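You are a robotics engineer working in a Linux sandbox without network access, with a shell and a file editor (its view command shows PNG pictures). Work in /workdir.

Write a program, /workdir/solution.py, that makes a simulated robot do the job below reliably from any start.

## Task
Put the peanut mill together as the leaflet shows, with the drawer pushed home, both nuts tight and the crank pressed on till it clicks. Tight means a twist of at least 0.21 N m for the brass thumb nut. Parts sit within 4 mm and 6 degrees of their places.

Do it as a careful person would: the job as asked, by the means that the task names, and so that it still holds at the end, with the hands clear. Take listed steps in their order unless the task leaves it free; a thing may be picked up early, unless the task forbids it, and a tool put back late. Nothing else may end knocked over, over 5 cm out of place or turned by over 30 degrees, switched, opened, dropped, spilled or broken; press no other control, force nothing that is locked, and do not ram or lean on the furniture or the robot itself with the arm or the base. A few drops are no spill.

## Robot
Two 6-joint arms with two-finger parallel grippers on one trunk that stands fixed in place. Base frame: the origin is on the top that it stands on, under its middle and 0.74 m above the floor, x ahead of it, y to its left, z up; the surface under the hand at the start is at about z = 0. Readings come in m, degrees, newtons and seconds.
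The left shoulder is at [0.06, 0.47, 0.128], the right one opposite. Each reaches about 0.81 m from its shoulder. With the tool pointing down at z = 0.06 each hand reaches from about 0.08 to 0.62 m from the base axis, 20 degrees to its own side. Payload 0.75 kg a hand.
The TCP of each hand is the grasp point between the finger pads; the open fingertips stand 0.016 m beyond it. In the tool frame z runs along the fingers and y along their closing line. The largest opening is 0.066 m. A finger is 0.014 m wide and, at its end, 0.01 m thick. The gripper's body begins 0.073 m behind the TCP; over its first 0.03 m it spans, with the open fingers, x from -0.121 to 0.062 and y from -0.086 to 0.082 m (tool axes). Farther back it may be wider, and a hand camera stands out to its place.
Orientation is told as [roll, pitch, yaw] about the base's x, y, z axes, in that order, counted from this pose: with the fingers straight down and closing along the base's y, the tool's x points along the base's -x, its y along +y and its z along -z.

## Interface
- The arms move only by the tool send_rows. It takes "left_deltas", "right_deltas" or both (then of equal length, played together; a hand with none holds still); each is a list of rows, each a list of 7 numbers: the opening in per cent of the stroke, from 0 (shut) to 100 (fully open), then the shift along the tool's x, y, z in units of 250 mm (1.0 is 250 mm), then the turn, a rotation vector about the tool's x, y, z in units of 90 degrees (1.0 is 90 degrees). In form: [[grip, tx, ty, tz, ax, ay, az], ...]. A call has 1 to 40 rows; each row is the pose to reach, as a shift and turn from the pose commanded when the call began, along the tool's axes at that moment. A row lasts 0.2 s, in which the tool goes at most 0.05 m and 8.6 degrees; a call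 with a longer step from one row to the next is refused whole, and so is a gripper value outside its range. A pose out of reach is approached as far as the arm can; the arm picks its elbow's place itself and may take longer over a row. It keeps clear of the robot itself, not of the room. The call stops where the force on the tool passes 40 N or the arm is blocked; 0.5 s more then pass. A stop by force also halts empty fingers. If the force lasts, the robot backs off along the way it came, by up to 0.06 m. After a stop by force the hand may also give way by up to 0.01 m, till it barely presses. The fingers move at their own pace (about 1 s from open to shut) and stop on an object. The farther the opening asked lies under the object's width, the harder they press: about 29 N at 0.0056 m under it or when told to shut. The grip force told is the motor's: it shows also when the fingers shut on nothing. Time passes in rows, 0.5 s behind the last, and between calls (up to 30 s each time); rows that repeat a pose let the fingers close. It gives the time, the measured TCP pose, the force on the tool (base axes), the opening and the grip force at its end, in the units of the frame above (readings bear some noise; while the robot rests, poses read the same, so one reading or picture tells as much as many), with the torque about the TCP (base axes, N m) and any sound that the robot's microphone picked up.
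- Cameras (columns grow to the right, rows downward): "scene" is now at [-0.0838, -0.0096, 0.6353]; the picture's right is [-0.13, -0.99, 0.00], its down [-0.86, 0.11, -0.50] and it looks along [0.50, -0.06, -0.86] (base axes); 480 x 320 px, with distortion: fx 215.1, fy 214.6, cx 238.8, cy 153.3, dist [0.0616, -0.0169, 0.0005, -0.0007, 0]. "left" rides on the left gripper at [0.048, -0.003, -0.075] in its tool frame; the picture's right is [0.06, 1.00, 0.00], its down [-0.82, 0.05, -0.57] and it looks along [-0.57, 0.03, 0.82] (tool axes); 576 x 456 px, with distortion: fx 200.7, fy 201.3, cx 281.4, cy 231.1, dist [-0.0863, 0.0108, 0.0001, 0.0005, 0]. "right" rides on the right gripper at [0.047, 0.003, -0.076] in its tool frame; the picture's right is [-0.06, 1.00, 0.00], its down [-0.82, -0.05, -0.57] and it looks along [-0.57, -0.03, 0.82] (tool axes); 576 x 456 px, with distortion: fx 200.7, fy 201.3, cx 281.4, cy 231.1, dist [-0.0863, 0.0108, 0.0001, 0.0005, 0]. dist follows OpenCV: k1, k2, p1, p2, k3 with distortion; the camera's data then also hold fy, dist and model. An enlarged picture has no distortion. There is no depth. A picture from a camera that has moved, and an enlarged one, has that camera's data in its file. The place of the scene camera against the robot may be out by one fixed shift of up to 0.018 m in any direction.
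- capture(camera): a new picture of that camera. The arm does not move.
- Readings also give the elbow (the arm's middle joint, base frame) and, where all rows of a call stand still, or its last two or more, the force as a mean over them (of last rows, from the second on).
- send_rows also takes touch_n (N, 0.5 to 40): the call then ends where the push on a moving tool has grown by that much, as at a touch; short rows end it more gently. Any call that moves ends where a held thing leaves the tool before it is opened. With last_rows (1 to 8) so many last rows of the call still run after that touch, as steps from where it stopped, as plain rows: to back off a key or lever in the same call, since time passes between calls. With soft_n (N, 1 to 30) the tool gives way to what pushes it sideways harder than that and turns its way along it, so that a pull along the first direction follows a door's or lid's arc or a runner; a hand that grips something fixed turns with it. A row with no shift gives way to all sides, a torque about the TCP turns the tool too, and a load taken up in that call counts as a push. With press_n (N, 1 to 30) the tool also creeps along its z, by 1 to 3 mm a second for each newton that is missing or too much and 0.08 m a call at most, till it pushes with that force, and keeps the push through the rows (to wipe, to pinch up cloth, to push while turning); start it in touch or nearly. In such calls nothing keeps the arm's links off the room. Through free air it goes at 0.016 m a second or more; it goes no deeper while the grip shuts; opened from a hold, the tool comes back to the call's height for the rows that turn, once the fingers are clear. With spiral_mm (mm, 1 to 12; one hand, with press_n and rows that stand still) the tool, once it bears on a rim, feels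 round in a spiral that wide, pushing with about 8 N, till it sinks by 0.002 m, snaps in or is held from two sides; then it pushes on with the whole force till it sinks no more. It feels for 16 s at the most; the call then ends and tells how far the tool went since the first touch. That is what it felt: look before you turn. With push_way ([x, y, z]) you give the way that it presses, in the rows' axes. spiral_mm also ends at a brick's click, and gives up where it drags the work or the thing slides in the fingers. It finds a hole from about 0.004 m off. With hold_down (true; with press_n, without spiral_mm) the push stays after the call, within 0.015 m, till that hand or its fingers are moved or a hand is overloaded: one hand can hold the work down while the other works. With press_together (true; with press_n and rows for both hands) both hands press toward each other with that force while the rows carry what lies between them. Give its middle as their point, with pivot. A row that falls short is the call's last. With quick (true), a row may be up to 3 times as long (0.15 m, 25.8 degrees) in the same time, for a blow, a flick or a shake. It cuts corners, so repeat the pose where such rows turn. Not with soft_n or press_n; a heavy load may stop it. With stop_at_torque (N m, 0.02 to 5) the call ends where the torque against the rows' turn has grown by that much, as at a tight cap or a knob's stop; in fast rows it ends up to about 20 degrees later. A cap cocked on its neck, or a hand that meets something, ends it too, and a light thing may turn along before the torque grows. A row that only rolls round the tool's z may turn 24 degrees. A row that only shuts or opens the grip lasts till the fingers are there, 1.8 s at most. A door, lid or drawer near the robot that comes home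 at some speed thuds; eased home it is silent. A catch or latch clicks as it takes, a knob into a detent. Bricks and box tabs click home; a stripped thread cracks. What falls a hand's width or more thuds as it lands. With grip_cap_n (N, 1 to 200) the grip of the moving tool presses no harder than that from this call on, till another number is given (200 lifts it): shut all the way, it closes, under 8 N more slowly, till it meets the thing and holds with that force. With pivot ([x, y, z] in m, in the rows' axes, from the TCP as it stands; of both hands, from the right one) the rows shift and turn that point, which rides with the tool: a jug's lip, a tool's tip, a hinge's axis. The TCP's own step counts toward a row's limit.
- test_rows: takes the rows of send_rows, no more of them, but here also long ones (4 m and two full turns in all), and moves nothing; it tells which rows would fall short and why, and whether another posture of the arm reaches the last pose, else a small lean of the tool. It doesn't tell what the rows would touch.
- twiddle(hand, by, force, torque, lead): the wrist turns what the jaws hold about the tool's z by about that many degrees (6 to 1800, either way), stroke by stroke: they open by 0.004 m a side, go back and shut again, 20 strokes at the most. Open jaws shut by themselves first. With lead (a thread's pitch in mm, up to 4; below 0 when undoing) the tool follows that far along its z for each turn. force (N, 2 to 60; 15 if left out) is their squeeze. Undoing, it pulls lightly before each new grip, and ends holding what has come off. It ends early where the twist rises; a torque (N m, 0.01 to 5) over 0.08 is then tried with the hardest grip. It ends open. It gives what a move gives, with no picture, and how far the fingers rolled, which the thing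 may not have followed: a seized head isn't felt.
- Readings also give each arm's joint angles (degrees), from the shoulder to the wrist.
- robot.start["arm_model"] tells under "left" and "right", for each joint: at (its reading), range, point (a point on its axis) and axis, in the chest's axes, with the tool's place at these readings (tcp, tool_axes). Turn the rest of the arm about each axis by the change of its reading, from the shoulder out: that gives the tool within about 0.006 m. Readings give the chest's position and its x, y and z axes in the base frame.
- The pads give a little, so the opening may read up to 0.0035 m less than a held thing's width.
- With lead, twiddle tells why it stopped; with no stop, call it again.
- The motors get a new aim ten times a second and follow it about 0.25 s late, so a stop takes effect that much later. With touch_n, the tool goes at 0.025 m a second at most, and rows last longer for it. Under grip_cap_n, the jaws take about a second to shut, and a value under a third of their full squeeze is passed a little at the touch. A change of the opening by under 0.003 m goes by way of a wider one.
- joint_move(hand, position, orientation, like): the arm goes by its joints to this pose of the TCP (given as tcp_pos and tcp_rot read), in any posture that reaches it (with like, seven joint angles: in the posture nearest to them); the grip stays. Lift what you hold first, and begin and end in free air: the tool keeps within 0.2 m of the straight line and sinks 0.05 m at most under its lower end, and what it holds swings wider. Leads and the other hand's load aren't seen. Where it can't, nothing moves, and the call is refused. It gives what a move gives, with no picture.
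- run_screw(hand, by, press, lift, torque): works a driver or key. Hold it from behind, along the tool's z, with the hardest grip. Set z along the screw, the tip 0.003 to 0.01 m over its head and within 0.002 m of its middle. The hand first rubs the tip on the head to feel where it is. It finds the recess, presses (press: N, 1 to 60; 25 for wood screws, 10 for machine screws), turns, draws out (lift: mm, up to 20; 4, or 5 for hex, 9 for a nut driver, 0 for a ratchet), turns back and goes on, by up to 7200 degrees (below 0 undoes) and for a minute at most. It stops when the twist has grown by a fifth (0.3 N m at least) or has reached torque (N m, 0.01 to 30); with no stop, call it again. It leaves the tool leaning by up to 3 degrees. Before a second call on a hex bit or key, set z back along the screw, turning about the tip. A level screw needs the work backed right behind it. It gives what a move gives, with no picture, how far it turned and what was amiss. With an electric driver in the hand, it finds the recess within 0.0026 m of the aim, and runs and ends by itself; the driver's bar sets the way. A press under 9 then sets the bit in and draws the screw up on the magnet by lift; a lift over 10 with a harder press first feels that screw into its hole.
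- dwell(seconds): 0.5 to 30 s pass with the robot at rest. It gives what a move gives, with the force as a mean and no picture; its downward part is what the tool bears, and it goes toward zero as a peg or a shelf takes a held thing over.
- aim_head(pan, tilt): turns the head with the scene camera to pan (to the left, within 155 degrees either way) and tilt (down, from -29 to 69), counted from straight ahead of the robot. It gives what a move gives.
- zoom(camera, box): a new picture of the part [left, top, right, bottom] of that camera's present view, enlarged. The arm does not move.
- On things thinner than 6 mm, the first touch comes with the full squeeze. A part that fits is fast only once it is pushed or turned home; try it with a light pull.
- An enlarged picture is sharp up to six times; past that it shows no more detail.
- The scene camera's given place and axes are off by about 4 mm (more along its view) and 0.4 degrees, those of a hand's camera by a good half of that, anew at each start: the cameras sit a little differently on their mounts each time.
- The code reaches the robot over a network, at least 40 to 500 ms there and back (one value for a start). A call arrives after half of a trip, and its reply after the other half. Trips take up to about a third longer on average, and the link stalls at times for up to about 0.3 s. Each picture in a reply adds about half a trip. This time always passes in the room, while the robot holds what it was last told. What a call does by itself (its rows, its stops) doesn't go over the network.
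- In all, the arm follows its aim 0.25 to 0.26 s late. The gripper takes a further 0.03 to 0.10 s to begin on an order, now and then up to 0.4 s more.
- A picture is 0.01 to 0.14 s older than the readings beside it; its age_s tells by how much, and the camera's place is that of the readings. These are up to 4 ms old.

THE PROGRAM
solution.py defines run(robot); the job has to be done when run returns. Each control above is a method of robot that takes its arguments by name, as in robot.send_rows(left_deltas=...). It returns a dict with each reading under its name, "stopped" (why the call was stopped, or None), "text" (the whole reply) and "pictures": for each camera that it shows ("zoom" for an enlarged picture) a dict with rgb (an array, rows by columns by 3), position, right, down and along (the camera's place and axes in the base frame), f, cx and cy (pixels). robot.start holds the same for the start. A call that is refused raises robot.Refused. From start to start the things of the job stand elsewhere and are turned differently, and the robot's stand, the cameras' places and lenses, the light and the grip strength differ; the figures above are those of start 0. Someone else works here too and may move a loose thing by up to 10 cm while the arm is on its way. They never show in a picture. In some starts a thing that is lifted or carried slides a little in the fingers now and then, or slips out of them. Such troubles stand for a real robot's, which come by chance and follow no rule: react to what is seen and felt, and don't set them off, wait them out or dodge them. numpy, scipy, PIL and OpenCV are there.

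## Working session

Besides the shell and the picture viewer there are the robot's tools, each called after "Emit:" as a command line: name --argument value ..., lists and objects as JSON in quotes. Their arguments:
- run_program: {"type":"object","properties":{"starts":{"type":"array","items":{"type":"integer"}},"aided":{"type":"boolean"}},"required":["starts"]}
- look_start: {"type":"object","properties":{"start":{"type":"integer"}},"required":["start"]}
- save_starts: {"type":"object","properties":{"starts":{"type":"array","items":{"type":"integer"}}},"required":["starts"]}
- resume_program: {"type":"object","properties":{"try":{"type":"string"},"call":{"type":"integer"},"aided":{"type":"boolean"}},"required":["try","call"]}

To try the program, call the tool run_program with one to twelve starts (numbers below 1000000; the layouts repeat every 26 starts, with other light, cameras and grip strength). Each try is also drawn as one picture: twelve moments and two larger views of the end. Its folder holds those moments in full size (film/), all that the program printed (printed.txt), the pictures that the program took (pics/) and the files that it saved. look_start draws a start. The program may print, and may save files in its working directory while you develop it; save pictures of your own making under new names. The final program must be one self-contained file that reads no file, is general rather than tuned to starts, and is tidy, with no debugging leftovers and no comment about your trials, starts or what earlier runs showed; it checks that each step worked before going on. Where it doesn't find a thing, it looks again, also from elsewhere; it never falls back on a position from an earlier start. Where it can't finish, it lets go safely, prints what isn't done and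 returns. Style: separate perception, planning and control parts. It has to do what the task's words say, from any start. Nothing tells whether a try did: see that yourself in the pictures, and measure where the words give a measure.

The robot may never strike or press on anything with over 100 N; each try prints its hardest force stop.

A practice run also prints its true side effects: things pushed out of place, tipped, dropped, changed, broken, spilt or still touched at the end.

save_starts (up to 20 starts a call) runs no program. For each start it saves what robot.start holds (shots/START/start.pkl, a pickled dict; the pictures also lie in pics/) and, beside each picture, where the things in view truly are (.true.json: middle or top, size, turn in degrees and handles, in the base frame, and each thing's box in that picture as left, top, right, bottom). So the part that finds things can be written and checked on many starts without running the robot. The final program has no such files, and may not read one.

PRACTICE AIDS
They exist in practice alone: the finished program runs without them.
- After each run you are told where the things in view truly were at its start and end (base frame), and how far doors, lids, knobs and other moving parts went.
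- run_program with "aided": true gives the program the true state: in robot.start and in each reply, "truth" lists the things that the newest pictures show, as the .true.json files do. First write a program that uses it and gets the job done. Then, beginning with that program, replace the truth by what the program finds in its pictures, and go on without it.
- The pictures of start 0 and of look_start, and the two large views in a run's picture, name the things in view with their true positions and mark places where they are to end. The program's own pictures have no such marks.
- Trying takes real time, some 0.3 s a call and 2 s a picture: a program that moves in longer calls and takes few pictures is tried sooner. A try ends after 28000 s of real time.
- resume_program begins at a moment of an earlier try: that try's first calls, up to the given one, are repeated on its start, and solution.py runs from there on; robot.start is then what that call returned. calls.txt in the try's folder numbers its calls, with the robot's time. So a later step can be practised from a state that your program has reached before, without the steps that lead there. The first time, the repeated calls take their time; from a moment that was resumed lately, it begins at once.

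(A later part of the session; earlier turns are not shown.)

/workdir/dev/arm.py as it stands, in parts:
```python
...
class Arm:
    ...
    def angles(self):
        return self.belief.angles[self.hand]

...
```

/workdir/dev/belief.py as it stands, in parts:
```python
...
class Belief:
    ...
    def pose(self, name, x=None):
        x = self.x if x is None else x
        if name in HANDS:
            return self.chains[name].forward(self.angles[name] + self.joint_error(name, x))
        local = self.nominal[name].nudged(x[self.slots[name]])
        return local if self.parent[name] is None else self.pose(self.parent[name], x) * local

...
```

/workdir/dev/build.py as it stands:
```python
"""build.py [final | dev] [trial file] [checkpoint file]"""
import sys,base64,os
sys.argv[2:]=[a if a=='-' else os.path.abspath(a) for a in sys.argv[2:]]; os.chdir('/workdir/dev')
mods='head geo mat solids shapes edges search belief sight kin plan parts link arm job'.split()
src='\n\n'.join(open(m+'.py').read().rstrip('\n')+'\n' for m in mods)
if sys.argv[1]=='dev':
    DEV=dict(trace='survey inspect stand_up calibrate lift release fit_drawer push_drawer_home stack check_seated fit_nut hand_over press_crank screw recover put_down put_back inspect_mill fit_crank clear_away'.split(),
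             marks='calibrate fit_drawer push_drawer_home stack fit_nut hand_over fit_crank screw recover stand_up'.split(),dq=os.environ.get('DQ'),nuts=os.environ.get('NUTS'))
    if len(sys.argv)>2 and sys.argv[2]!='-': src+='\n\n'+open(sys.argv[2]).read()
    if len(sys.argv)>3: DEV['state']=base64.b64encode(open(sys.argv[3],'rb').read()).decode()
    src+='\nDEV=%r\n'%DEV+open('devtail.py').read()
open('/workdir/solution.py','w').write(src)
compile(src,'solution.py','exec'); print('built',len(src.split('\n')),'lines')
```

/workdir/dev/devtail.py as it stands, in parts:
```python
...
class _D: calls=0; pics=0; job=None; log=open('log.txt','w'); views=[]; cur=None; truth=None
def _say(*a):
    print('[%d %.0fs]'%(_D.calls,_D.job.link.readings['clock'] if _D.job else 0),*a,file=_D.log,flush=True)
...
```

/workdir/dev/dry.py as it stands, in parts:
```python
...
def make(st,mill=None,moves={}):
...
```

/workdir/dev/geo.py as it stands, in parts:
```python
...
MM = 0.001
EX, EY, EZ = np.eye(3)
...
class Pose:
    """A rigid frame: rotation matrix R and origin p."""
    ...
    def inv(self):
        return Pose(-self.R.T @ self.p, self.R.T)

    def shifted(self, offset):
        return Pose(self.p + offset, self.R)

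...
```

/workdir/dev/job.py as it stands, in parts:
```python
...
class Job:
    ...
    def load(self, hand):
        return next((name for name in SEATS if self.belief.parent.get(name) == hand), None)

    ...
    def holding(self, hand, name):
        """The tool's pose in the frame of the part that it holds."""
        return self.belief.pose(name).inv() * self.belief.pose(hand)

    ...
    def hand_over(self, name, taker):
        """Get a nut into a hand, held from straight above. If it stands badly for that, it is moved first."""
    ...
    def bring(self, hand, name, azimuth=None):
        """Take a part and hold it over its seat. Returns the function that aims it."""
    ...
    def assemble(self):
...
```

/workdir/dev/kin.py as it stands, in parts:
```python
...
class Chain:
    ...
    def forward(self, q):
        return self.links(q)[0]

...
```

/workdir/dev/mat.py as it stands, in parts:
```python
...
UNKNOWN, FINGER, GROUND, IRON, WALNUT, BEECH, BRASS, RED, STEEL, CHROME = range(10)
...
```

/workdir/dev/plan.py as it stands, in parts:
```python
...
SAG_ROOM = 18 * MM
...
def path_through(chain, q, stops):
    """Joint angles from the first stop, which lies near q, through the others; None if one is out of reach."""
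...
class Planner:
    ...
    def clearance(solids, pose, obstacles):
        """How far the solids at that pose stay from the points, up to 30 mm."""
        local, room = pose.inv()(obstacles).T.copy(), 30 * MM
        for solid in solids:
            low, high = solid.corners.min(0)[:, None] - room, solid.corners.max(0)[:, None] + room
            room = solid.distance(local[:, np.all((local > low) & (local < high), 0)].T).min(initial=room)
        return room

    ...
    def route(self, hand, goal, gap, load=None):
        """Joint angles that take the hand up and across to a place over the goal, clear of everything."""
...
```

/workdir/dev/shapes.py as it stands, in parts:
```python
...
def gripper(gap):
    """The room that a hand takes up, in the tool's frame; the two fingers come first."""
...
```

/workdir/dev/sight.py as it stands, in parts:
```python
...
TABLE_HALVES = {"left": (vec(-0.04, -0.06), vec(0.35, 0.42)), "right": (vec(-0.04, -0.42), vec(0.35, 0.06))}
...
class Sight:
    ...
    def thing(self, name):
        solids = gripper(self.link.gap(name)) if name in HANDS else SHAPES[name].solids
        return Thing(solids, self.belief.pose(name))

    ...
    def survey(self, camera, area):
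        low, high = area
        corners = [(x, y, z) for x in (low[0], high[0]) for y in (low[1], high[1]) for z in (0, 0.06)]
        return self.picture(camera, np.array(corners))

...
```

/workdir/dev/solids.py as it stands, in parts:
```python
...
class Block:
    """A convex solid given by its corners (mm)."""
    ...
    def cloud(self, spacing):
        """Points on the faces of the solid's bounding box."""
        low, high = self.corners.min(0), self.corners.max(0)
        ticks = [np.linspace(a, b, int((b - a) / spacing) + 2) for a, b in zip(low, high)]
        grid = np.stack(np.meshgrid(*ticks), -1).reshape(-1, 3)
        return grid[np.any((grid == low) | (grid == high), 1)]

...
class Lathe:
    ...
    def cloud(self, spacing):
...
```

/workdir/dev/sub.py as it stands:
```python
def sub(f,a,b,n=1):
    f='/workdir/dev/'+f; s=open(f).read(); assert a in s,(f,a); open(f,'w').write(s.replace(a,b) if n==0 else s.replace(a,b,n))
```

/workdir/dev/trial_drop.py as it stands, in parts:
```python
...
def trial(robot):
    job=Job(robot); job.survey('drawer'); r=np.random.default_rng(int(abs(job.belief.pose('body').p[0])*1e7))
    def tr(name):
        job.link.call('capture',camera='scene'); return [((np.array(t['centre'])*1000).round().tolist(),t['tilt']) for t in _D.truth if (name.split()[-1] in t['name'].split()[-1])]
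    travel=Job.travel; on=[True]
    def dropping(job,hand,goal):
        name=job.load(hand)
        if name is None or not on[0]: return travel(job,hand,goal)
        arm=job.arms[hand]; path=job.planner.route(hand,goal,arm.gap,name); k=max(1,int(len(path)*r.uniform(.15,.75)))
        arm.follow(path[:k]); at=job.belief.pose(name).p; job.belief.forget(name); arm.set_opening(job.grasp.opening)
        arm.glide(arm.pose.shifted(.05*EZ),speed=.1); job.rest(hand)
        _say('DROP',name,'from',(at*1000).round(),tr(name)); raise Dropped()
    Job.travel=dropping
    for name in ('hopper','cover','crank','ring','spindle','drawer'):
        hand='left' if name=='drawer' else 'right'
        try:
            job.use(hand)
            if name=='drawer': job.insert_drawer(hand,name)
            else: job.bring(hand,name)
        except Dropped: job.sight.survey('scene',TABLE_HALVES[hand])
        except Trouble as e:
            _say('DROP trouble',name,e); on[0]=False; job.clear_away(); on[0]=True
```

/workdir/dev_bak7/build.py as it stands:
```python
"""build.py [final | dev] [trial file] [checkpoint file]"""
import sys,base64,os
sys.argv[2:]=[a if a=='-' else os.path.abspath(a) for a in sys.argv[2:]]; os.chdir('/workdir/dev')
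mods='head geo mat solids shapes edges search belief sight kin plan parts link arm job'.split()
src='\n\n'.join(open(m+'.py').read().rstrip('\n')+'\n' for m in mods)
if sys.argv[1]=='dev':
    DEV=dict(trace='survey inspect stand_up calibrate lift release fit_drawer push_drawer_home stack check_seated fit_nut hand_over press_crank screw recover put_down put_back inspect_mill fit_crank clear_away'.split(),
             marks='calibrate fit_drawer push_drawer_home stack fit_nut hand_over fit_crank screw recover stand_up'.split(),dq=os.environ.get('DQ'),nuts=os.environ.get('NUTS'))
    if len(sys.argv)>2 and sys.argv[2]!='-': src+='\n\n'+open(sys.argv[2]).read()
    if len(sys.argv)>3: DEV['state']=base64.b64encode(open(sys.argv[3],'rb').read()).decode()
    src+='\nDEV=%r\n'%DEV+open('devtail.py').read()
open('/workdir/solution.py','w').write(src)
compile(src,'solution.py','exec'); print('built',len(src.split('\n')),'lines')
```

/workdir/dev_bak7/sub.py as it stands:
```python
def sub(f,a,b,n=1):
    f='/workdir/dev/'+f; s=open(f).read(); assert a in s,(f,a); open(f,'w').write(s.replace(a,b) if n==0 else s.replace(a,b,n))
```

View /workdir/runs/042_start0/film.png

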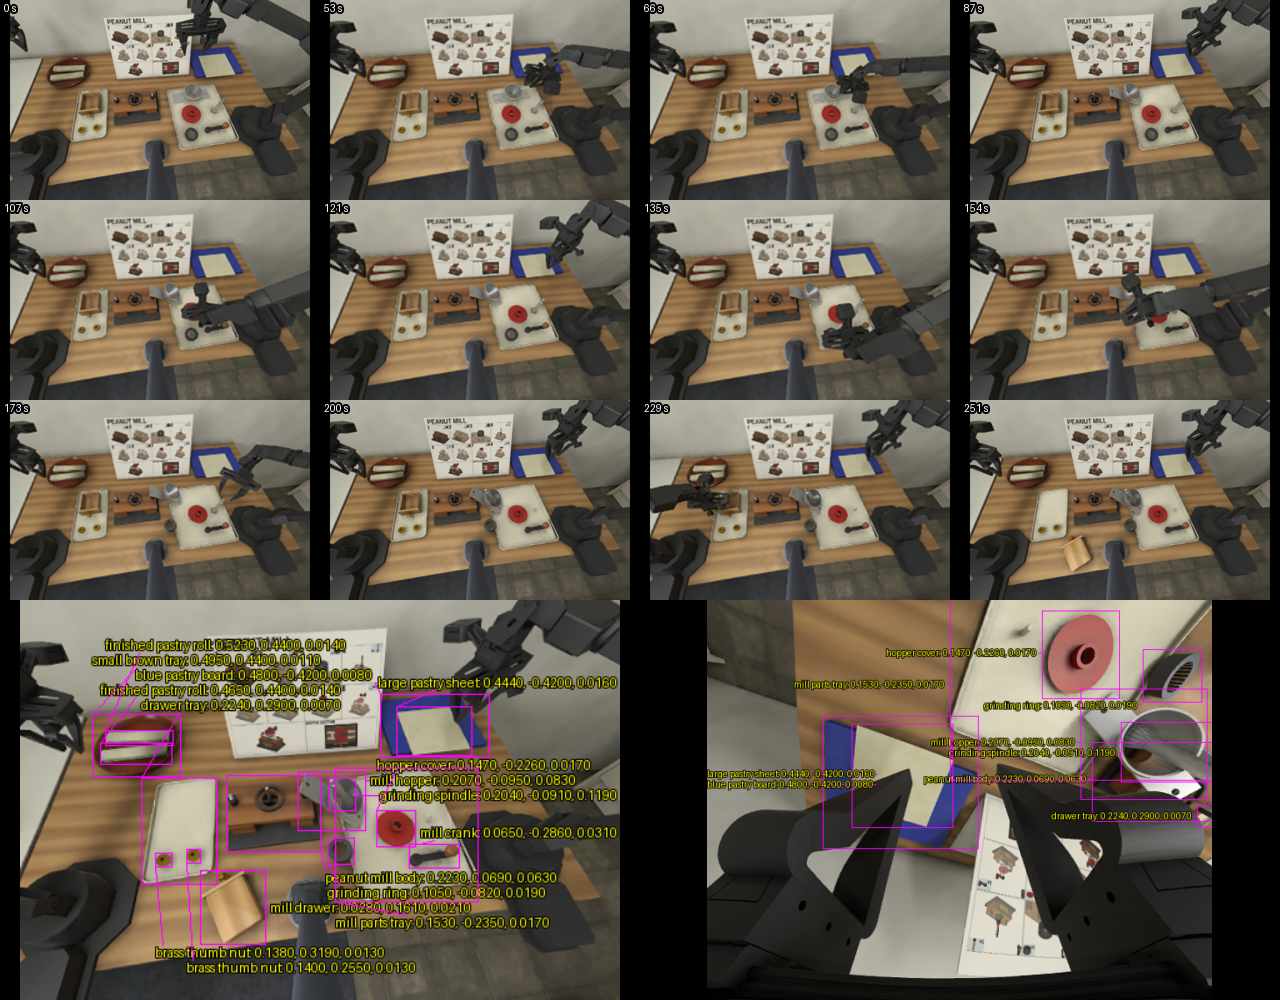

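```bash
cd /workdir; for f in $(grep -al "left the tool" runs/*/log.txt); do echo "== $f"; grep -a -B1 -A1 "send_rows.*left the tool" $f | grep -a " move " | sed 's/  */ /g' | cut -c1-210; grep -a "   truth" $f | sed 's/array//g; s/  */ /g' | cut -c1-200 | head -2; done; ls runs | wc -l
```

```text
== runs/014_start0/log.txt
[91 302s] move r 30.0 to [ 241. -263. 86.] err [-0.8 1.1 1.4] [-0.1 -0.4 0.2] F [-0. -2. 0.] gap 0.1 [ 20.4 -287.9 35.3] [-0.1 -0.4 2.8] dq [ 0.57 -0.25 -0.1 -0.58 0.06 0.66] [1.08 1.11 1.06 0.5 1.11 0.73]
[60 212s] truth {'name': 'grinding ring', 'centre': [0.233, 0.069, 0.085], 'yaw': -15.0, 'tilt': 0, 'foot_top_z': [0.074, 0.096]}
[83 278s] truth {'name': 'grinding spindle', 'centre': [0.232, 0.069, 0.135], 'yaw': -152.0, 'tilt': 0, 'foot_top_z': [0.076, 0.194]}
== runs/026_start3/log.txt
[54 163s] move r 30.0 to [ 52. -172. 62.] err [-2. 1.2 2.2] [ 0.2 0. -0.1] F [-1. 2. 0.] gap 0.0 [-167.9 -214.7 36.6] [0.1 0.2 5.3]
[240 805s] move r 30.0 to [ 147. -201. 63.] err [-0.8 1. -1.2] [ 0.1 -0.1 0. ] F [ 0. -0. -5.] gap 29.1 [ -66.6 -235.8 33.1] [0. 0. 5.4]
[241 812s] move r 312.4 to [235. 25. 260.] err [ -92.1 -223.8 -92.1] [ 0.5 1. -69.7] F [-2. 1. 1.] gap 0.1 [ -70.3 -234. 138.3] [0.7 0.6 6.2]
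[266 864s] move r 30.0 to [ 214. -250. 65.] err [ 1.8 -1.7 0.9] [-0.1 0.1 -0.4] F [ 2. 0. -4.] gap 16.8 [ 7.1 -280.4 35.1] [-0.1 0.3 5. ]
[267 868s] move r 338.9 to [235. 25. 261.] err [ -19. -276.4 -193.1] [ 0.1 0.2 -71.2] F [-0. -1. 1.] gap 0.0 [ 7.7 -280.3 37.2] [-0. 0.2 4.8]
[55 163s] truth {'name': 'peanut mill body', 'centre': [0.226, 0.03, 0.063], 'yaw': -95.0, 'tilt': 0, 'foot_top_z': [0.0, 0.125]}
[55 163s] truth {'name': 'mill drawer', 'centre': [0.213, 0.031, 0.037], 'yaw': -94.0, 'tilt': 0, 'foot_top_z': [0.014, 0.059]}
== runs/029_start10/log.txt
[262 906s] move r 30.0 to [ 49. -244. 56.] err [ 0.2 -0.5 -1. ] [-0.1 -0. -0. ] F [-2. 1. -4.] gap 25.5 [-107.3 -338.1 33.8] [-0.7 0. 12.8]
[263 911s] move r 405.0 to [241. 53. 252.] err [-190.2 -294.5 -105.9] [-0.4 -0.1 12.2] F [0. 3. 1.] gap 0.2 [-106.1 -334.6 124.8] [-0.3 -0.2 12.2]
[264 911s] truth {'name': 'mill crank', 'centre': [0.051, -0.275, 0.031], 'yaw': -102.0, 'tilt': 0, 'foot_top_z': [0.004, 0.058]}
== runs/029_start32/log.txt
[25 90s] move l 30.0 to [246. 345. 72.] err [-1.3 -1.9 0.2] [-0.2 0.3 -0.5] F [-0. -0. -3.] gap 0.1 [-55.2 244.8 33.7] [-0.3 0.3 12.9]
[26 93s] move l 287.3 to [108. 113. 178.] err [ 136.4 229.3 -103.3] [-0.4 0.1 12.9] F [-0. 0. 2.] gap 0.1 [-54.6 243.8 35.5] [-0.5 0.1 12.9]
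[27 93s] truth {'name': 'mill drawer', 'centre': [0.257, 0.313, 0.027], 'yaw': -83.0, 'tilt': 0, 'foot_top_z': [0.004, 0.049]}
[27 93s] truth {'name': 'drawer tray', 'centre': [0.23, 0.31, 0.007], 'yaw': -86.0, 'tilt': 0, 'foot_top_z': [0.0, 0.014]}
== runs/033_start6/log.txt
[91 235s] move r 30.0 to [ 31. -162. 62.] err [0.2 1.3 2.2] [ 0.4 0.2 -0.2] F [-1. 0. 0.] gap 0.3 [-169.4 -251.1 36.3] [0.3 0.2 8.9]
[139 348s] move l 30.0 to [143. 320. 57.] err [ 0.3 -0.1 0.3] [ 0.1 0.2 -0.2] F [-0. -0. -3.] gap 5.8 [-137.9 241.4 34.2] [0.1 0.3 9.1]
[140 349s] move l 76.7 to [143. 320. 134.] err [ 1.1 -2.3 -74.2] [-0.3 -0.1 -0. ] F [-0. -1. 2.] gap 0.0 [-136.4 239.2 36.7] [-0.1 0.1 9.1]
== runs/037_start32/log.txt
[180 599s] move l 30.0 to [136. 336. 58.] err [ 1.1 -1. -0.3] [ 0.3 -0.3 -0.1] F [2. 0. 1.] gap 0.1 [-144. 256.5 34.1] [ 0.3 -0.2 9.2]
[103 297s] truth {'name': 'mill hopper', 'centre': [0.219, -0.24, 0.032], 'yaw': -87.0, 'tilt': 0, 'foot_top_z': [0.004, 0.059]}
[103 297s] truth {'name': 'hopper cover', 'centre': [0.136, -0.19, 0.017], 'yaw': -88.0, 'tilt': 0, 'foot_top_z': [0.004, 0.03]}
== runs/040_start54/log.txt
[264 948s] move r 30.0 to [ 59. -252. 57.] err [-1.1 3.5 1.5] [0.8 0.2 0.4] F [0. 0. 2.] gap 0.1 [-147.4 -311.7 36.1] [0.8 0.3 9.6]
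[165 571s] truth {'name': 'brass thumb nut', 'centre': [0.125, 0.319, 0.013], 'yaw': -103.0, 'tilt': 0, 'foot_top_z': [0.004, 0.022]}
[165 571s] truth {'name': 'brass thumb nut', 'centre': [0.267, 0.117, 0.11], 'yaw': -174.0, 'tilt': 0, 'foot_top_z': [0.101, 0.119]}
== runs/040_start57/log.txt
[235 812s] move r 30.0 to [ 163. -193. 63.] err [-1.1 3.3 0.9] [0.1 0.1 0.5] F [0. 1. 2.] gap 0.0 [ -88.1 -224.6 34.5] [ 0.1 0.2 -8.4]
[236 812s] truth {'name': 'hopper cover', 'centre': [0.164, -0.19, 0.017], 'yaw': -92.0, 'tilt': 0, 'foot_top_z': [0.004, 0.03]}
== runs/040_start59/log.txt
[263 872s] move r 30.0 to [ 58. -254. 56.] err [ 0.4 -0.8 -1.6] [-0.3 0.2 -0.1] F [-0. 2. -4.] gap 25.2 [-135.4 -315.6 33.9] [-0.4 0.1 9.9]
[264 875s] move r 394.8 to [248. 31. 251.] err [-189.4 -282.1 -102.3] [-0. 0. 10.2] F [1. 2. 2.] gap 0.0 [-136.1 -312.1 127.7] [-0. 0. 10.2]
[265 875s] truth {'name': 'mill crank', 'centre': [0.044, -0.303, 0.018], 'yaw': -125.0, 'tilt': 81, 'foot_top_z': [-0.003, 0.039]}
[298 987s] truth {'name': 'mill crank', 'centre': [0.044, -0.303, 0.018], 'yaw': -125.0, 'tilt': 81, 'foot_top_z': [-0.003, 0.039]}
== runs/042_start0/log.txt
[30 107s] move r 30.0 to [ 152. -196. 65.] err [ 0.1 -0.1 -0.7] [-0.2 0.2 -0.4] F [-1. 0. -4.] gap 28.9 [ -80. -263.4 33.7] [-0.1 0.3 -0.2]
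[31 112s] move r 149.6 to [ 156. -269. 195.] err [ -1.6 13.5 -18.7] [-0.4 -0.3 -7.7] F [ 1. -1. 0.] gap 0.0 [ -80.7 -322.4 145.1] [ 1.4 5.7 30.1]
99
```

```bash
cd /workdir; cat > /tmp/h.py <<'EOF'
import sys; sys.path.insert(0,"/workdir/dev"); from dry import *
import io,contextlib
def f(st):
    job=make(st); out=[]; route=job.planner.route
    def r(hand,goal,gap,load=None):
        t=time.time(); p=route(hand,goal,gap,load)
        if load:
            ch=job.planner.chains[hand]; h=job.holding(hand,load).inv(); P=np.array([(ch.forward(q)*h).p for q in p])*1000
            d=np.linalg.norm(P[:,:2]-P[0,:2],axis=1); k=np.argmax(d>10)
            out.append('%s %.0f/%.0f'%(load[:3],P[k,2],P[:,2].max()))
        return p
    job.planner.route=r
    with contextlib.redirect_stdout(io.StringIO()): job.assemble()
    return st,out
from multiprocessing import Pool
with Pool(2) as p:
    for s in p.imap(f,range(0,8)): print(s,flush=True)
EOF
OMP_NUM_THREADS=1 OPENBLAS_NUM_THREADS=1 python3 /tmp/h.py
```

```text
(0, ['dra 154/154', 'rin 139/139', 'spi 69/176', 'hop 216/230', 'nea 58/146', 'far 240/240', 'far 79/146', 'cov 187/230', 'cra 115/230'])
(1, ['dra 154/154', 'rin 139/139', 'spi 68/176', 'hop 202/230', 'nea 53/146', 'far 240/240', 'far 92/146', 'cov 187/230', 'cra 115/230'])
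(2, ['dra 36/56', 'rin 139/139', 'spi 54/176', 'hop 216/230', 'nea 44/146', 'far 150/150', 'far 93/146', 'cov 187/230', 'cra 130/230'])
(3, ['dra 36/56', 'rin 139/139', 'spi 54/176', 'hop 216/230', 'nea 45/146', 'far 240/240', 'far 93/146', 'cov 201/230', 'cra 130/230'])
(4, ['dra 140/140', 'rin 139/139', 'spi 69/176', 'hop 216/230', 'nea 57/146', 'far 240/240', 'far 80/146', 'cov 187/230', 'cra 130/230'])
(5, ['dra 170/193', 'rin 139/139', 'spi 69/176', 'hop 216/230', 'nea 49/146', 'far 165/165', 'far 92/146', 'cov 201/230', 'cra 145/230'])
(6, ['dra 140/140', 'rin 139/139', 'spi 69/176', 'hop 216/230', 'nea 49/146', 'far 240/240', 'far 80/146', 'cov 187/230', 'cra 115/230'])
(7, ['dra 139/140', 'rin 139/139', 'spi 54/176', 'hop 216/230', 'nea 51/146', 'far 35/48', 'far 238/238', 'cov 187/230', 'cra 130/230'])
```

```bash
cd /workdir; cat > /tmp/h.py <<'EOF'
import sys; sys.path.insert(0,"/workdir/dev"); from dry import *
import io,contextlib
def f(st):
    job=make(st); out=[]; route=job.planner.route; self=job.planner
    def r(hand,goal,gap,load=None):
        p=route(hand,goal,gap,load)
        if load and goal.p[2]<.13 and goal.p[0]<.2:
            chain=self.chains[hand]; q=self.belief.angles[hand]; start=chain.forward(q)
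            solids, obstacles = gripper(gap), self.obstacles(hand, load)
            solids = solids + [Block(start.inv()(self.sight.thing(load).cloud(20 * MM)) / MM, UNKNOWN)]
            res=[]
            for label,via in [('str',None)]+[('%d/%.1f/%d'%(dx,s,e),(goal.p[0]+dx*MM,start.p[1]+s*(goal.p[1]-start.p[1]),e)) for dx in (0,-25) for s in (.1,.4) for e in (0,1)]:
                got=None
                for height in min(start.p[2], goal.p[2]) + np.r_[-1, np.arange(0, 0.25, 0.03)]:
                    stops = [Pose(np.r_[pose.p[:2], max(pose.p[2], height)], pose.R) for pose in (start, goal.shifted(SAG_ROOM * EZ))]
                    if via: stops.insert(1,Pose((via[0],via[1],stops[0].p[2]),stops[via[2]].R))
                    across = path_through(chain, q, stops)
                    if across is None: break
                    rooms = [self.clearance(solids, chain.forward(angles), obstacles) for angles in across]
                    if min(rooms) >= max(4 * MM, min(25 * MM, rooms[0] - 3 * MM, rooms[-1] - 3 * MM)): got=stops[0].p[2]-start.p[2]; break
                res.append('%s:%s'%(label,'-' if got is None else round(got*1000)))
            out.append('%s %s %s r%.0f,%.0f '%(load[:3],(start.p*1000).round(),(goal.p*1000).round(),rooms[0]*1000,rooms[-1]*1000)+' '.join(res))
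        return p
    job.planner.route=r
    with contextlib.redirect_stdout(io.StringIO()): job.assemble()
    return '%d '%st+'\n  '.join(out)
from multiprocessing import Pool
with Pool(2) as p:
    for s in p.imap(f,(0,1,3,5,6,9)): print(s,flush=True)
EOF
OMP_NUM_THREADS=1 OPENBLAS_NUM_THREADS=1 python3 /tmp/h.py
```

```text
0 dra [245. 329.  74.] [ 94. 107.  77.] r30,10 str:120 0/0.1/0:0 0/0.1/1:0 0/0.4/0:60 0/0.4/1:60 -25/0.1/0:0 -25/0.1/1:0 -25/0.4/0:0 -25/0.4/1:0
  far [138. 319.  58.] [ 95. -30.  54.] r30,28 str:- 0/0.1/0:- 0/0.1/1:- 0/0.4/0:- 0/0.4/1:- -25/0.1/0:- -25/0.1/1:- -25/0.4/0:- -25/0.4/1:-
1 dra [203. 328.  73.] [104.  69.  77.] r30,20 str:120 0/0.1/0:60 0/0.1/1:60 0/0.4/0:60 0/0.4/1:60 -25/0.1/0:60 -25/0.1/1:60 -25/0.4/0:60 -25/0.4/1:60
  far [ 95. 313.  58.] [105.   0.  54.] r30,30 str:206 0/0.1/0:206 0/0.1/1:206 0/0.4/0:206 0/0.4/1:206 -25/0.1/0:206 -25/0.1/1:206 -25/0.4/0:206 -25/0.4/1:206
3 dra [121. 255.  73.] [96.  3. 77.] r19,10 str:0 0/0.1/0:0 0/0.1/1:0 0/0.4/0:0 0/0.4/1:0 -25/0.1/0:0 -25/0.1/1:0 -25/0.4/0:0 -25/0.4/1:0
  far [ 12. 324.  58.] [ 95. -30.  54.] r30,28 str:- 0/0.1/0:- 0/0.1/1:- 0/0.4/0:- 0/0.4/1:- -25/0.1/0:- -25/0.1/1:- -25/0.4/0:- -25/0.4/1:-
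5 dra [165. 242.  74.] [101. -10. 116.] r30,16 str:150 0/0.1/0:120 0/0.1/1:120 0/0.4/0:120 0/0.4/1:120 -25/0.1/0:120 -25/0.1/1:90 -25/0.4/0:90 -25/0.4/1:60
  far [ 54. 306.  58.] [ 90. -45.  54.] r30,21 str:- 0/0.1/0:- 0/0.1/1:- 0/0.4/0:- 0/0.4/1:- -25/0.1/0:- -25/0.1/1:- -25/0.4/0:- -25/0.4/1:-
6 dra [249. 350.  74.] [113. 118.  77.] r30,10 str:120 0/0.1/0:60 0/0.1/1:30 0/0.4/0:0 0/0.4/1:0 -25/0.1/0:60 -25/0.1/1:60 -25/0.4/0:0 -25/0.4/1:0
  far [143. 335.  58.] [100.   0.  54.] r30,27 str:206 0/0.1/0:206 0/0.1/1:206 0/0.4/0:206 0/0.4/1:206 -25/0.1/0:206 -25/0.1/1:206 -25/0.4/0:236 -25/0.4/1:206
9 dra [212. 353.  74.] [117. 117.  77.] r30,10 str:60 0/0.1/0:60 0/0.1/1:60 0/0.4/0:0 0/0.4/1:0 -25/0.1/0:60 -25/0.1/1:60 -25/0.4/0:0 -25/0.4/1:0
  far [107. 330.  58.] [95. 30. 54.] r29,21 str:0 0/0.1/0:0 0/0.1/1:86 0/0.4/0:206 0/0.4/1:56 -25/0.1/0:0 -25/0.1/1:86 -25/0.4/0:206 -25/0.4/1:0
```

```bash
cd /workdir/dev; python3 - <<'EOF'
from sub import sub
sub('trial_drop.py',"for name in ('hopper','cover','crank','ring','spindle','drawer'):","for name in ('crank','ring','cover','hopper','spindle','drawer','far nut'):")
sub('trial_drop.py',"hand='left' if name=='drawer' else 'right'","hand='left' if name in('drawer','far nut') else 'right'")
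sub('trial_drop.py',"r.uniform(.15,.75)","r.uniform(.12,.6)")
sub('trial_drop.py',"            else: job.bring(hand,name)","            elif name=='far nut': job.hand_over(name,'right')\n            else: job.bring(hand,name)")
sub('trial_drop.py',"except Dropped: job.sight.survey('scene',TABLE_HALVES[hand])","except Dropped: job.sight.survey('scene',TABLE_HALVES[hand]); _say('DROP view',_D.calls)")
EOF
cd ..; python3 dev/build.py dev dev/trial_drop.py
```

```text
built 2311 lines
```

Emit:
run_program --starts '[1,2,4,5,6,7,8,9]' --aided true

```text
start 1: the program ran to its end; ended at 279 s after 125 calls; force stops 0; side effects: ml crank was dropped, not set down; ml drawer was dropped, not set down; ml lid was dropped, not set down; ml ring was dropped, not set down; ml nut1 was dropped, not set down; picture: runs/043_start1/film.png
truly, at the start (base frame, m): peanut mill body middle [0.236, 0.06, 0.063], turned -77.0 degrees; mill drawer middle [0.214, 0.291, 0.027], turned -85.0 degrees; grinding ring middle [0.067, -0.158, 0.015], turned -98.0 degrees; grinding spindle middle [0.144, -0.32, 0.063], turned -98.0 degrees; mill hopper middle [0.255, -0.244, 0.032], turned -98.0 degrees; hopper cover middle [0.16, -0.201, 0.017], turned -98.0 degrees; brass thumb nut middle [0.095, 0.313, 0.013], turned -85.0 degrees; brass thumb nut middle [0.1, 0.249, 0.013], turned -85.0 degrees; mill crank middle [0.06, -0.275, 0.031], turned -98.0 degrees; peanut mill leaflet middle [0.453, 0.084, 0.133], turned -90.0 degrees; mill parts tray middle [0.155, -0.241, 0.017], turned -98.0 degrees; large pastry sheet middle [0.444, -0.42, 0.016]; drawer tray middle [0.182, 0.288, 0.007], turned -85.0 degrees; blue pastry board middle [0.48, -0.42, 0.008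], turned -90.0 degrees
truly, at the end (base frame, m): peanut mill body middle [0.236, 0.06, 0.063], turned -77.0 degrees; mill drawer middle [0.212, 0.296, 0.027], turned -85.0 degrees; grinding ring middle [0.077, -0.141, 0.015], turned -93.0 degrees; grinding spindle middle [0.166, -0.157, 0.063], turned -49.0 degrees; mill hopper middle [0.252, -0.246, 0.032], turned -98.0 degrees; hopper cover middle [0.148, -0.255, 0.017], turned -73.0 degrees; brass thumb nut middle [0.095, 0.313, 0.013], turned -85.0 degrees; brass thumb nut middle [0.094, 0.274, 0.018], turned -170.0 degrees; mill crank middle [0.094, -0.32, 0.026], turned -92.0 degrees; large pastry sheet middle [0.444, -0.42, 0.016]; drawer tray middle [0.182, 0.288, 0.007], turned -85.0 degrees; finished pastry roll middle [0.465, 0.44, 0.014], turned -87.0 degrees; mill parts tray middle [0.155, -0.241, 0.017], turned -98.0 degrees; blue pastry board middle [0.48, -0.42, 0.008], turned -90.0 degrees; small brown tray middle [0.495, 0.44, 0.011], turned -90.0 degrees; finished pastry roll middle [0.523, 0.44, 0.014], turned -94.0 degrees

start 2: the program ran to its end; ended at 335 s after 119 calls; force stops 0; side effects: ml ring was dropped, not set down; ml lid was dropped, not set down; ml hopper was dropped, not set down; ml rotor was dropped, not set down; picture: runs/043_start2/film.png
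truly, at the start (base frame, m): peanut mill body middle [0.244, 0.037, 0.063], turned -99.0 degrees; mill drawer middle [0.15, 0.311, 0.027], turned -86.0 degrees; grinding ring middle [0.052, -0.17, 0.015], turned -90.0 degrees; grinding spindle middle [0.15, -0.32, 0.063], turned -90.0 degrees; mill hopper middle [0.25, -0.23, 0.032], turned -90.0 degrees; hopper cover middle [0.15, -0.2, 0.017], turned -90.0 degrees; brass thumb nut middle [0.031, 0.335, 0.013], turned -86.0 degrees; brass thumb nut middle [0.036, 0.271, 0.013], turned -86.0 degrees; mill crank middle [0.06, -0.287, 0.031], turned -90.0 degrees; finished pastry roll middle [0.465, 0.44, 0.014], turned -87.0 degrees; small brown tray middle [0.495, 0.44, 0.011], turned -90.0 degrees; finished pastry roll middle [0.523, 0.44, 0.014], turned -94.0 degrees; large pastry sheet middle [0.444, -0.42, 0.016]; blue pastry board middle [0.48, -0.42, 0.008], turned -90.0 degrees; mill parts tray middle [0.15, -0.24, 0.017], turned -90.0 degrees; drawer tray middle [0.118, 0.308, 0.007], turned -86.0 degrees
truly, at the end (base frame, m): peanut mill body middle [0.244, 0.037, 0.063], turned -99.0 degrees; mill drawer middle [0.138, 0.205, 0.031], turned -92.0 degrees; grinding ring middle [0.084, -0.135, 0.02], turned -76.0 degrees; grinding spindle middle [0.25, -0.266, 0.025], turned -108.0 degrees; mill hopper middle [0.247, -0.196, 0.037], turned -90.0 degrees; hopper cover middle [0.155, -0.238, 0.017], turned -66.0 degrees; brass thumb nut middle [0.031, 0.335, 0.013], turned -86.0 degrees; brass thumb nut middle [0.027, 0.252, 0.018], turned -15.0 degrees; mill crank middle [0.111, -0.308, 0.018], turned -98.0 degrees; large pastry sheet middle [0.444, -0.42, 0.016]; finished pastry roll middle [0.465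, 0.44, 0.014], turned -87.0 degrees; blue pastry board middle [0.48, -0.42, 0.008], turned -90.0 degrees; mill parts tray middle [0.15, -0.24, 0.017], turned -90.0 degrees; small brown tray middle [0.495, 0.44, 0.011], turned -90.0 degrees; drawer tray middle [0.118, 0.308, 0.007], turned -86.0 degrees; finished pastry roll middle [0.523, 0.44, 0.014], turned -94.0 degrees

start 4: the program ran to its end; ended at 270 s after 115 calls; force stops 0; side effects: ml nut1 was dropped, not set down; ml crank was dropped, not set down; ml ring was dropped, not set down; picture: runs/043_start4/film.png
truly, at the start (base frame, m): peanut mill body middle [0.223, 0.073, 0.063], turned -93.0 degrees; mill drawer middle [0.244, 0.319, 0.027], turned -84.0 degrees; grinding ring middle [0.06, -0.163, 0.015], turned -87.0 degrees; grinding spindle middle [0.165, -0.309, 0.063], turned -87.0 degrees; mill hopper middle [0.261, -0.214, 0.032], turned -87.0 degrees; hopper cover middle [0.159, -0.189, 0.017], turned -87.0 degrees; brass thumb nut middle [0.124, 0.338, 0.013], turned -84.0 degrees; brass thumb nut middle [0.131, 0.275, 0.013], turned -84.0 degrees; mill crank middle [0.073, -0.28, 0.031], turned -87.0 degrees; peanut mill leaflet middle [0.508, 0.047, 0.133], turned -94.0 degrees; mill parts tray middle [0.161, -0.229, 0.017], turned -87.0 degrees; large pastry sheet middle [0.444, -0.42, 0.016]; blue pastry board middle [0.48, -0.42, 0.008], turned -90.0 degrees; drawer tray middle [0.212, 0.316, 0.007], turned -84.0 degrees
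truly, at the end (base frame, m): peanut mill body middle [0.223, 0.073, 0.063], turned -93.0 degrees; mill drawer middle [0.243, 0.319, 0.027], turned -83.0 degrees; grinding ring middle [0.079, -0.134, 0.015], turned -77.0 degrees; grinding spindle middle [0.155, -0.248, 0.037], turned -159.0 degrees; mill hopper middle [0.255, -0.213, 0.032], turned -85.0 degrees; hopper cover middle [0.159, -0.223, 0.017], turned -71.0 degrees; brass thumb nut middle [0.124, 0.338, 0.013], turned -84.0 degrees; brass thumb nut middle [0.127, 0.278, 0.013], turned -55.0 degrees; mill crank middle [0.088, -0.316, 0.018], turned -83.0 degrees; drawer tray middle [0.212, 0.316, 0.007], turned -84.0 degrees; large pastry sheet middle [0.444, -0.42, 0.016]; finished pastry roll middle [0.465, 0.44, 0.014], turned -87.0 degrees; blue pastry board middle [0.48, -0.42, 0.008], turned -90.0 degrees; mill parts tray middle [0.161, -0.229, 0.017], turned -87.0 degrees; small brown tray middle [0.495, 0.44, 0.011], turned -90.0 degrees; finished pastry roll middle [0.523, 0.44, 0.014], turned -94.0 degrees

start 5: the program ran to its end; ended at 307 s after 122 calls; force stops 0; side effects: ml crank was dropped, not set down; ml nut0 was dropped, not set down; ml ring was dropped, not set down; ml drawer was dropped, not set down; picture: runs/043_start5/film.png
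truly, at the start (base frame, m): peanut mill body middle [0.207, 0.044, 0.063], turned -82.0 degrees; mill drawer middle [0.173, 0.281, 0.027], turned -87.0 degrees; grinding ring middle [0.067, -0.161, 0.015], turned -91.0 degrees; grinding spindle middle [0.161, -0.313, 0.063], turned -91.0 degrees; mill hopper middle [0.263, -0.225, 0.032], turned -91.0 degrees; hopper cover middle [0.164, -0.193, 0.017], turned -91.0 degrees; brass thumb nut middle [0.054, 0.306, 0.013], turned -87.0 degrees; brass thumb nut middle [0.058, 0.242, 0.013], turned -87.0 degrees; mill crank middle [0.072, -0.278, 0.031], turned -91.0 degrees; peanut mill leaflet middle [0.494, 0.076, 0.133], turned -85.0 degrees; mill parts tray middle [0.163, -0.233, 0.017], turned -91.0 degrees; large pastry sheet middle [0.444, -0.42, 0.016]; blue pastry board middle [0.48, -0.42, 0.008], turned -90.0 degrees; drawer tray middle [0.141, 0.279, 0.007], turned -87.0 degrees
truly, at the end (base frame, m): peanut mill body middle [0.207, 0.044, 0.063], turned -82.0 degrees; mill drawer middle [0.17, 0.28, 0.027], turned -87.0 degrees; grinding ring middle [0.109, -0.085, 0.021], turned -66.0 degrees; grinding spindle middle [0.19, -0.201, 0.073], turned -98.0 degrees; mill hopper middle [0.255, -0.226, 0.032], turned -88.0 degrees; hopper cover middle [0.159, -0.218, 0.017], turned -80.0 degrees; brass thumb nut middle [0.053, 0.309, 0.013], turned -84.0 degrees; brass thumb nut middle [0.058, 0.242, 0.013], turned -87.0 degrees; mill crank middle [0.109, -0.315, 0.026], turned -90.0 degrees; large pastry sheet middle [0.444, -0.42, 0.016]; finished pastry roll middle [0.465, 0.44, 0.014], turned -87.0 degrees; mill parts tray middle [0.163, -0.233, 0.017], turned -91.0 degrees; blue pastry board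 middle [0.48, -0.42, 0.008], turned -90.0 degrees; small brown tray middle [0.495, 0.44, 0.011], turned -90.0 degrees; finished pastry roll middle [0.523, 0.44, 0.014], turned -94.0 degrees; drawer tray middle [0.141, 0.279, 0.007], turned -87.0 degrees

start 6: the program ran to its end; ended at 259 s after 110 calls; force stops 0; side effects: ml nut0 was dropped, not set down; ml ring was dropped, not set down; ml drawer was dropped, not set down; ml lid was dropped, not set down; picture: runs/043_start6/film.png
truly, at the start (base frame, m): peanut mill body middle [0.234, 0.06, 0.063], turned -99.0 degrees; mill drawer middle [0.262, 0.312, 0.027], turned -86.0 degrees; grinding ring middle [0.036, -0.164, 0.015], turned -88.0 degrees; grinding spindle middle [0.14, -0.31, 0.063], turned -88.0 degrees; mill hopper middle [0.237, -0.216, 0.032], turned -88.0 degrees; hopper cover middle [0.136, -0.19, 0.017], turned -88.0 degrees; brass thumb nut middle [0.143, 0.335, 0.013], turned -86.0 degrees; brass thumb nut middle [0.148, 0.272, 0.013], turned -86.0 degrees; mill crank middle [0.049, -0.28, 0.031], turned -88.0 degrees; peanut mill leaflet middle [0.523, 0.06, 0.133], turned -92.0 degrees; mill parts tray middle [0.137, -0.23, 0.017], turned -88.0 degrees; drawer tray middle [0.23, 0.31, 0.007], turned -86.0 degrees; large pastry sheet middle [0.444, -0.42, 0.016]; blue pastry board middle [0.48, -0.42, 0.008], turned -90.0 degrees
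truly, at the end (base frame, m): peanut mill body middle [0.234, 0.06, 0.063], turned -99.0 degrees; mill drawer middle [0.22, 0.257, 0.034], turned -89.0 degrees; grinding ring middle [0.065, -0.13, 0.015], turned -74.0 degrees; grinding spindle middle [0.14, -0.31, 0.063], turned -88.0 degrees; mill hopper middle [0.233, -0.214, 0.032], turned -86.0 degrees; hopper cover middle [0.124, -0.269, 0.044], turned -49.0 degrees; brass thumb nut middle [0.141, 0.335, 0.013], turned -97.0 degrees; brass thumb nut middle [0.148, 0.272, 0.013], turned -86.0 degrees; mill crank middle [0.052, -0.282, 0.031], turned -91.0 degrees; drawer tray middle [0.23, 0.31, 0.007], turned -86.0 degrees; large pastry sheet middle [0.444, -0.42, 0.016]; finished pastry roll middle [0.465, 0.44, 0.014], turned -87.0 degrees; blue pastry board middle [0.48, -0.42, 0.008], turned -90.0 degrees; small brown tray middle [0.495, 0.44, 0.011], turned -90.0 degrees; finished pastry roll middle [0.523, 0.44, 0.014], turned -94.0 degrees; mill parts tray middle [0.137, -0.23, 0.017], turned -88.0 degrees

start 7: the program ran to its end; ended at 310 s after 116 calls; force stops 0; side effects: none; picture: runs/043_start7/film.png
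truly, at the start (base frame, m): peanut mill body middle [0.238, 0.037, 0.063], turned -100.0 degrees; mill drawer middle [0.261, 0.286, 0.027], turned -95.0 degrees; grinding ring middle [0.052, -0.17, 0.015], turned -90.0 degrees; grinding spindle middle [0.15, -0.32, 0.063], turned -90.0 degrees; mill hopper middle [0.25, -0.23, 0.032], turned -90.0 degrees; hopper cover middle [0.15, -0.2, 0.017], turned -90.0 degrees; brass thumb nut middle [0.148, 0.329, 0.013], turned -95.0 degrees; brass thumb nut middle [0.142, 0.265, 0.013], turned -95.0 degrees; mill crank middle [0.06, -0.287, 0.031], turned -90.0 degrees; peanut mill leaflet middle [0.514, -0.015, 0.133], turned -94.0 degrees; large pastry sheet middle [0.444, -0.42, 0.016]; mill parts tray middle [0.15, -0.24, 0.017], turned -90.0 degrees; blue pastry board middle [0.48, -0.42, 0.008], turned -90.0 degrees; drawer tray middle [0.229, 0.289, 0.007], turned -95.0 degrees
truly, at the end (base frame, m): peanut mill body middle [0.238, 0.037, 0.063], turned -100.0 degrees; mill drawer middle [0.233, 0.247, 0.033], turned -95.0 degrees; grinding ring middle [0.05, -0.17, 0.015], turned -90.0 degrees; grinding spindle middle [0.19, -0.329, 0.02], turned 23.0 degrees; mill hopper middle [0.241, -0.15, 0.075], turned -93.0 degrees; hopper cover middle [0.149, -0.209, 0.017], turned -87.0 degrees; brass thumb nut middle [0.148, 0.329, 0.013], turned -95.0 degrees; brass thumb nut middle [0.139, 0.245, 0.013], turned -103.0 degrees; mill crank middle [0.072, -0.297, 0.031], turned -93.0 degrees; drawer tray middle [0.229, 0.289, 0.007], turned -95.0 degrees; large pastry sheet middle [0.444, -0.42, 0.016]; finished pastry roll middle [0.464, 0.44, 0.014], turned -87.0 degrees; blue pastry board middle [0.48, -0.42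, 0.008], turned -90.0 degrees; mill parts tray middle [0.15, -0.24, 0.017], turned -90.0 degrees; small brown tray middle [0.495, 0.44, 0.011], turned -90.0 degrees; finished pastry roll middle [0.522, 0.44, 0.014], turned -94.0 degrees

start 8: the program ran to its end; ended at 303 s after 118 calls; force stops 0; side effects: none; picture: runs/043_start8/film.png
truly, at the start (base frame, m): peanut mill body middle [0.241, 0.064, 0.063], turned -96.0 degrees; mill drawer middle [0.128, 0.303, 0.027], turned -88.0 degrees; grinding ring middle [0.07, -0.163, 0.015], turned -85.0 degrees; grinding spindle middle [0.18, -0.304, 0.063], turned -85.0 degrees; mill hopper middle [0.272, -0.206, 0.032], turned -85.0 degrees; hopper cover middle [0.17, -0.184, 0.017], turned -85.0 degrees; brass thumb nut middle [0.01, 0.33, 0.013], turned -88.0 degrees; brass thumb nut middle [0.012, 0.266, 0.013], turned -88.0 degrees; mill crank middle [0.087, -0.279, 0.031], turned -85.0 degrees; peanut mill leaflet middle [0.513, 0.001, 0.133], turned -92.0 degrees; mill parts tray middle [0.173, -0.224, 0.017], turned -85.0 degrees; large pastry sheet middle [0.444, -0.42, 0.016]; blue pastry board middle [0.48, -0.42, 0.008], turned -90.0 degrees; drawer tray middle [0.096, 0.302, 0.007], turned -88.0 degrees
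truly, at the end (base frame, m): peanut mill body middle [0.241, 0.064, 0.063], turned -96.0 degrees; mill drawer middle [0.126, 0.269, 0.032], turned -88.0 degrees; grinding ring middle [0.07, -0.165, 0.015], turned -84.0 degrees; grinding spindle middle [0.219, -0.219, 0.017], turned 166.0 degrees; mill hopper middle [0.269, -0.199, 0.032], turned -86.0 degrees; hopper cover middle [0.167, -0.195, 0.017], turned -78.0 degrees; brass thumb nut middle [0.01, 0.33, 0.013], turned -88.0 degrees; brass thumb nut middle [0.01, 0.29, 0.018], turned -160.0 degrees; mill crank middle [0.124, -0.311, 0.026], turned -91.0 degrees; large pastry sheet middle [0.444, -0.42, 0.016]; finished pastry roll middle [0.465, 0.44, 0.014], turned -87.0 degrees; mill parts tray middle [0.173, -0.224, 0.017], turned -85.0 degrees; blue pastry board middle [0.48, -0.42, 0.008], turned -90.0 degrees; small brown tray middle [0.495, 0.44, 0.011], turned -90.0 degrees; finished pastry roll middle [0.523, 0.44, 0.014], turned -94.0 degrees; drawer tray middle [0.096, 0.302, 0.007], turned -88.0 degrees

start 9: the program ran to its end; ended at 283 s after 119 calls; force stops 0; side effects: none; picture: runs/043_start9/film.png
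truly, at the start (base frame, m): peanut mill body middle [0.234, 0.051, 0.063], turned -103.0 degrees; mill drawer middle [0.228, 0.317, 0.027], turned -81.0 degrees; grinding ring middle [0.052, -0.17, 0.015], turned -90.0 degrees; grinding spindle middle [0.15, -0.32, 0.063], turned -90.0 degrees; mill hopper middle [0.25, -0.23, 0.032], turned -90.0 degrees; hopper cover middle [0.15, -0.2, 0.017], turned -90.0 degrees; brass thumb nut middle [0.107, 0.33, 0.013], turned -81.0 degrees; brass thumb nut middle [0.118, 0.267, 0.013], turned -81.0 degrees; mill crank middle [0.06, -0.287, 0.031], turned -90.0 degrees; peanut mill leaflet middle [0.506, 0.074, 0.133], turned -91.0 degrees; mill parts tray middle [0.15, -0.24, 0.017], turned -90.0 degrees; large pastry sheet middle [0.444, -0.42, 0.016]; blue pastry board middle [0.48, -0.42, 0.008], turned -90.0 degrees; drawer tray middle [0.197, 0.312, 0.007], turned -81.0 degrees
truly, at the end (base frame, m): peanut mill body middle [0.234, 0.051, 0.063], turned -103.0 degrees; mill drawer middle [0.204, 0.269, 0.033], turned -85.0 degrees; grinding ring middle [0.049, -0.173, 0.015], turned -90.0 degrees; grinding spindle middle [0.243, -0.297, 0.019], turned -127.0 degrees; mill hopper middle [0.243, -0.215, 0.032], turned -87.0 degrees; hopper cover middle [0.147, -0.228, 0.017], turned -80.0 degrees; brass thumb nut middle [0.107, 0.33, 0.013], turned -81.0 degrees; brass thumb nut middle [0.116, 0.271, 0.013], turned -73.0 degrees; mill crank middle [0.072, -0.298, 0.031], turned -91.0 degrees; drawer tray middle [0.197, 0.312, 0.007], turned -81.0 degrees; large pastry sheet middle [0.444, -0.42, 0.016]; finished pastry roll middle [0.465, 0.44, 0.014], turned -87.0 degrees; mill parts tray middle [0.15,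 -0.24, 0.017], turned -90.0 degrees; blue pastry board middle [0.48, -0.42, 0.008], turned -90.0 degrees; small brown tray middle [0.495, 0.44, 0.011], turned -90.0 degrees; finished pastry roll middle [0.523, 0.44, 0.014], turned -94.0 degrees
```

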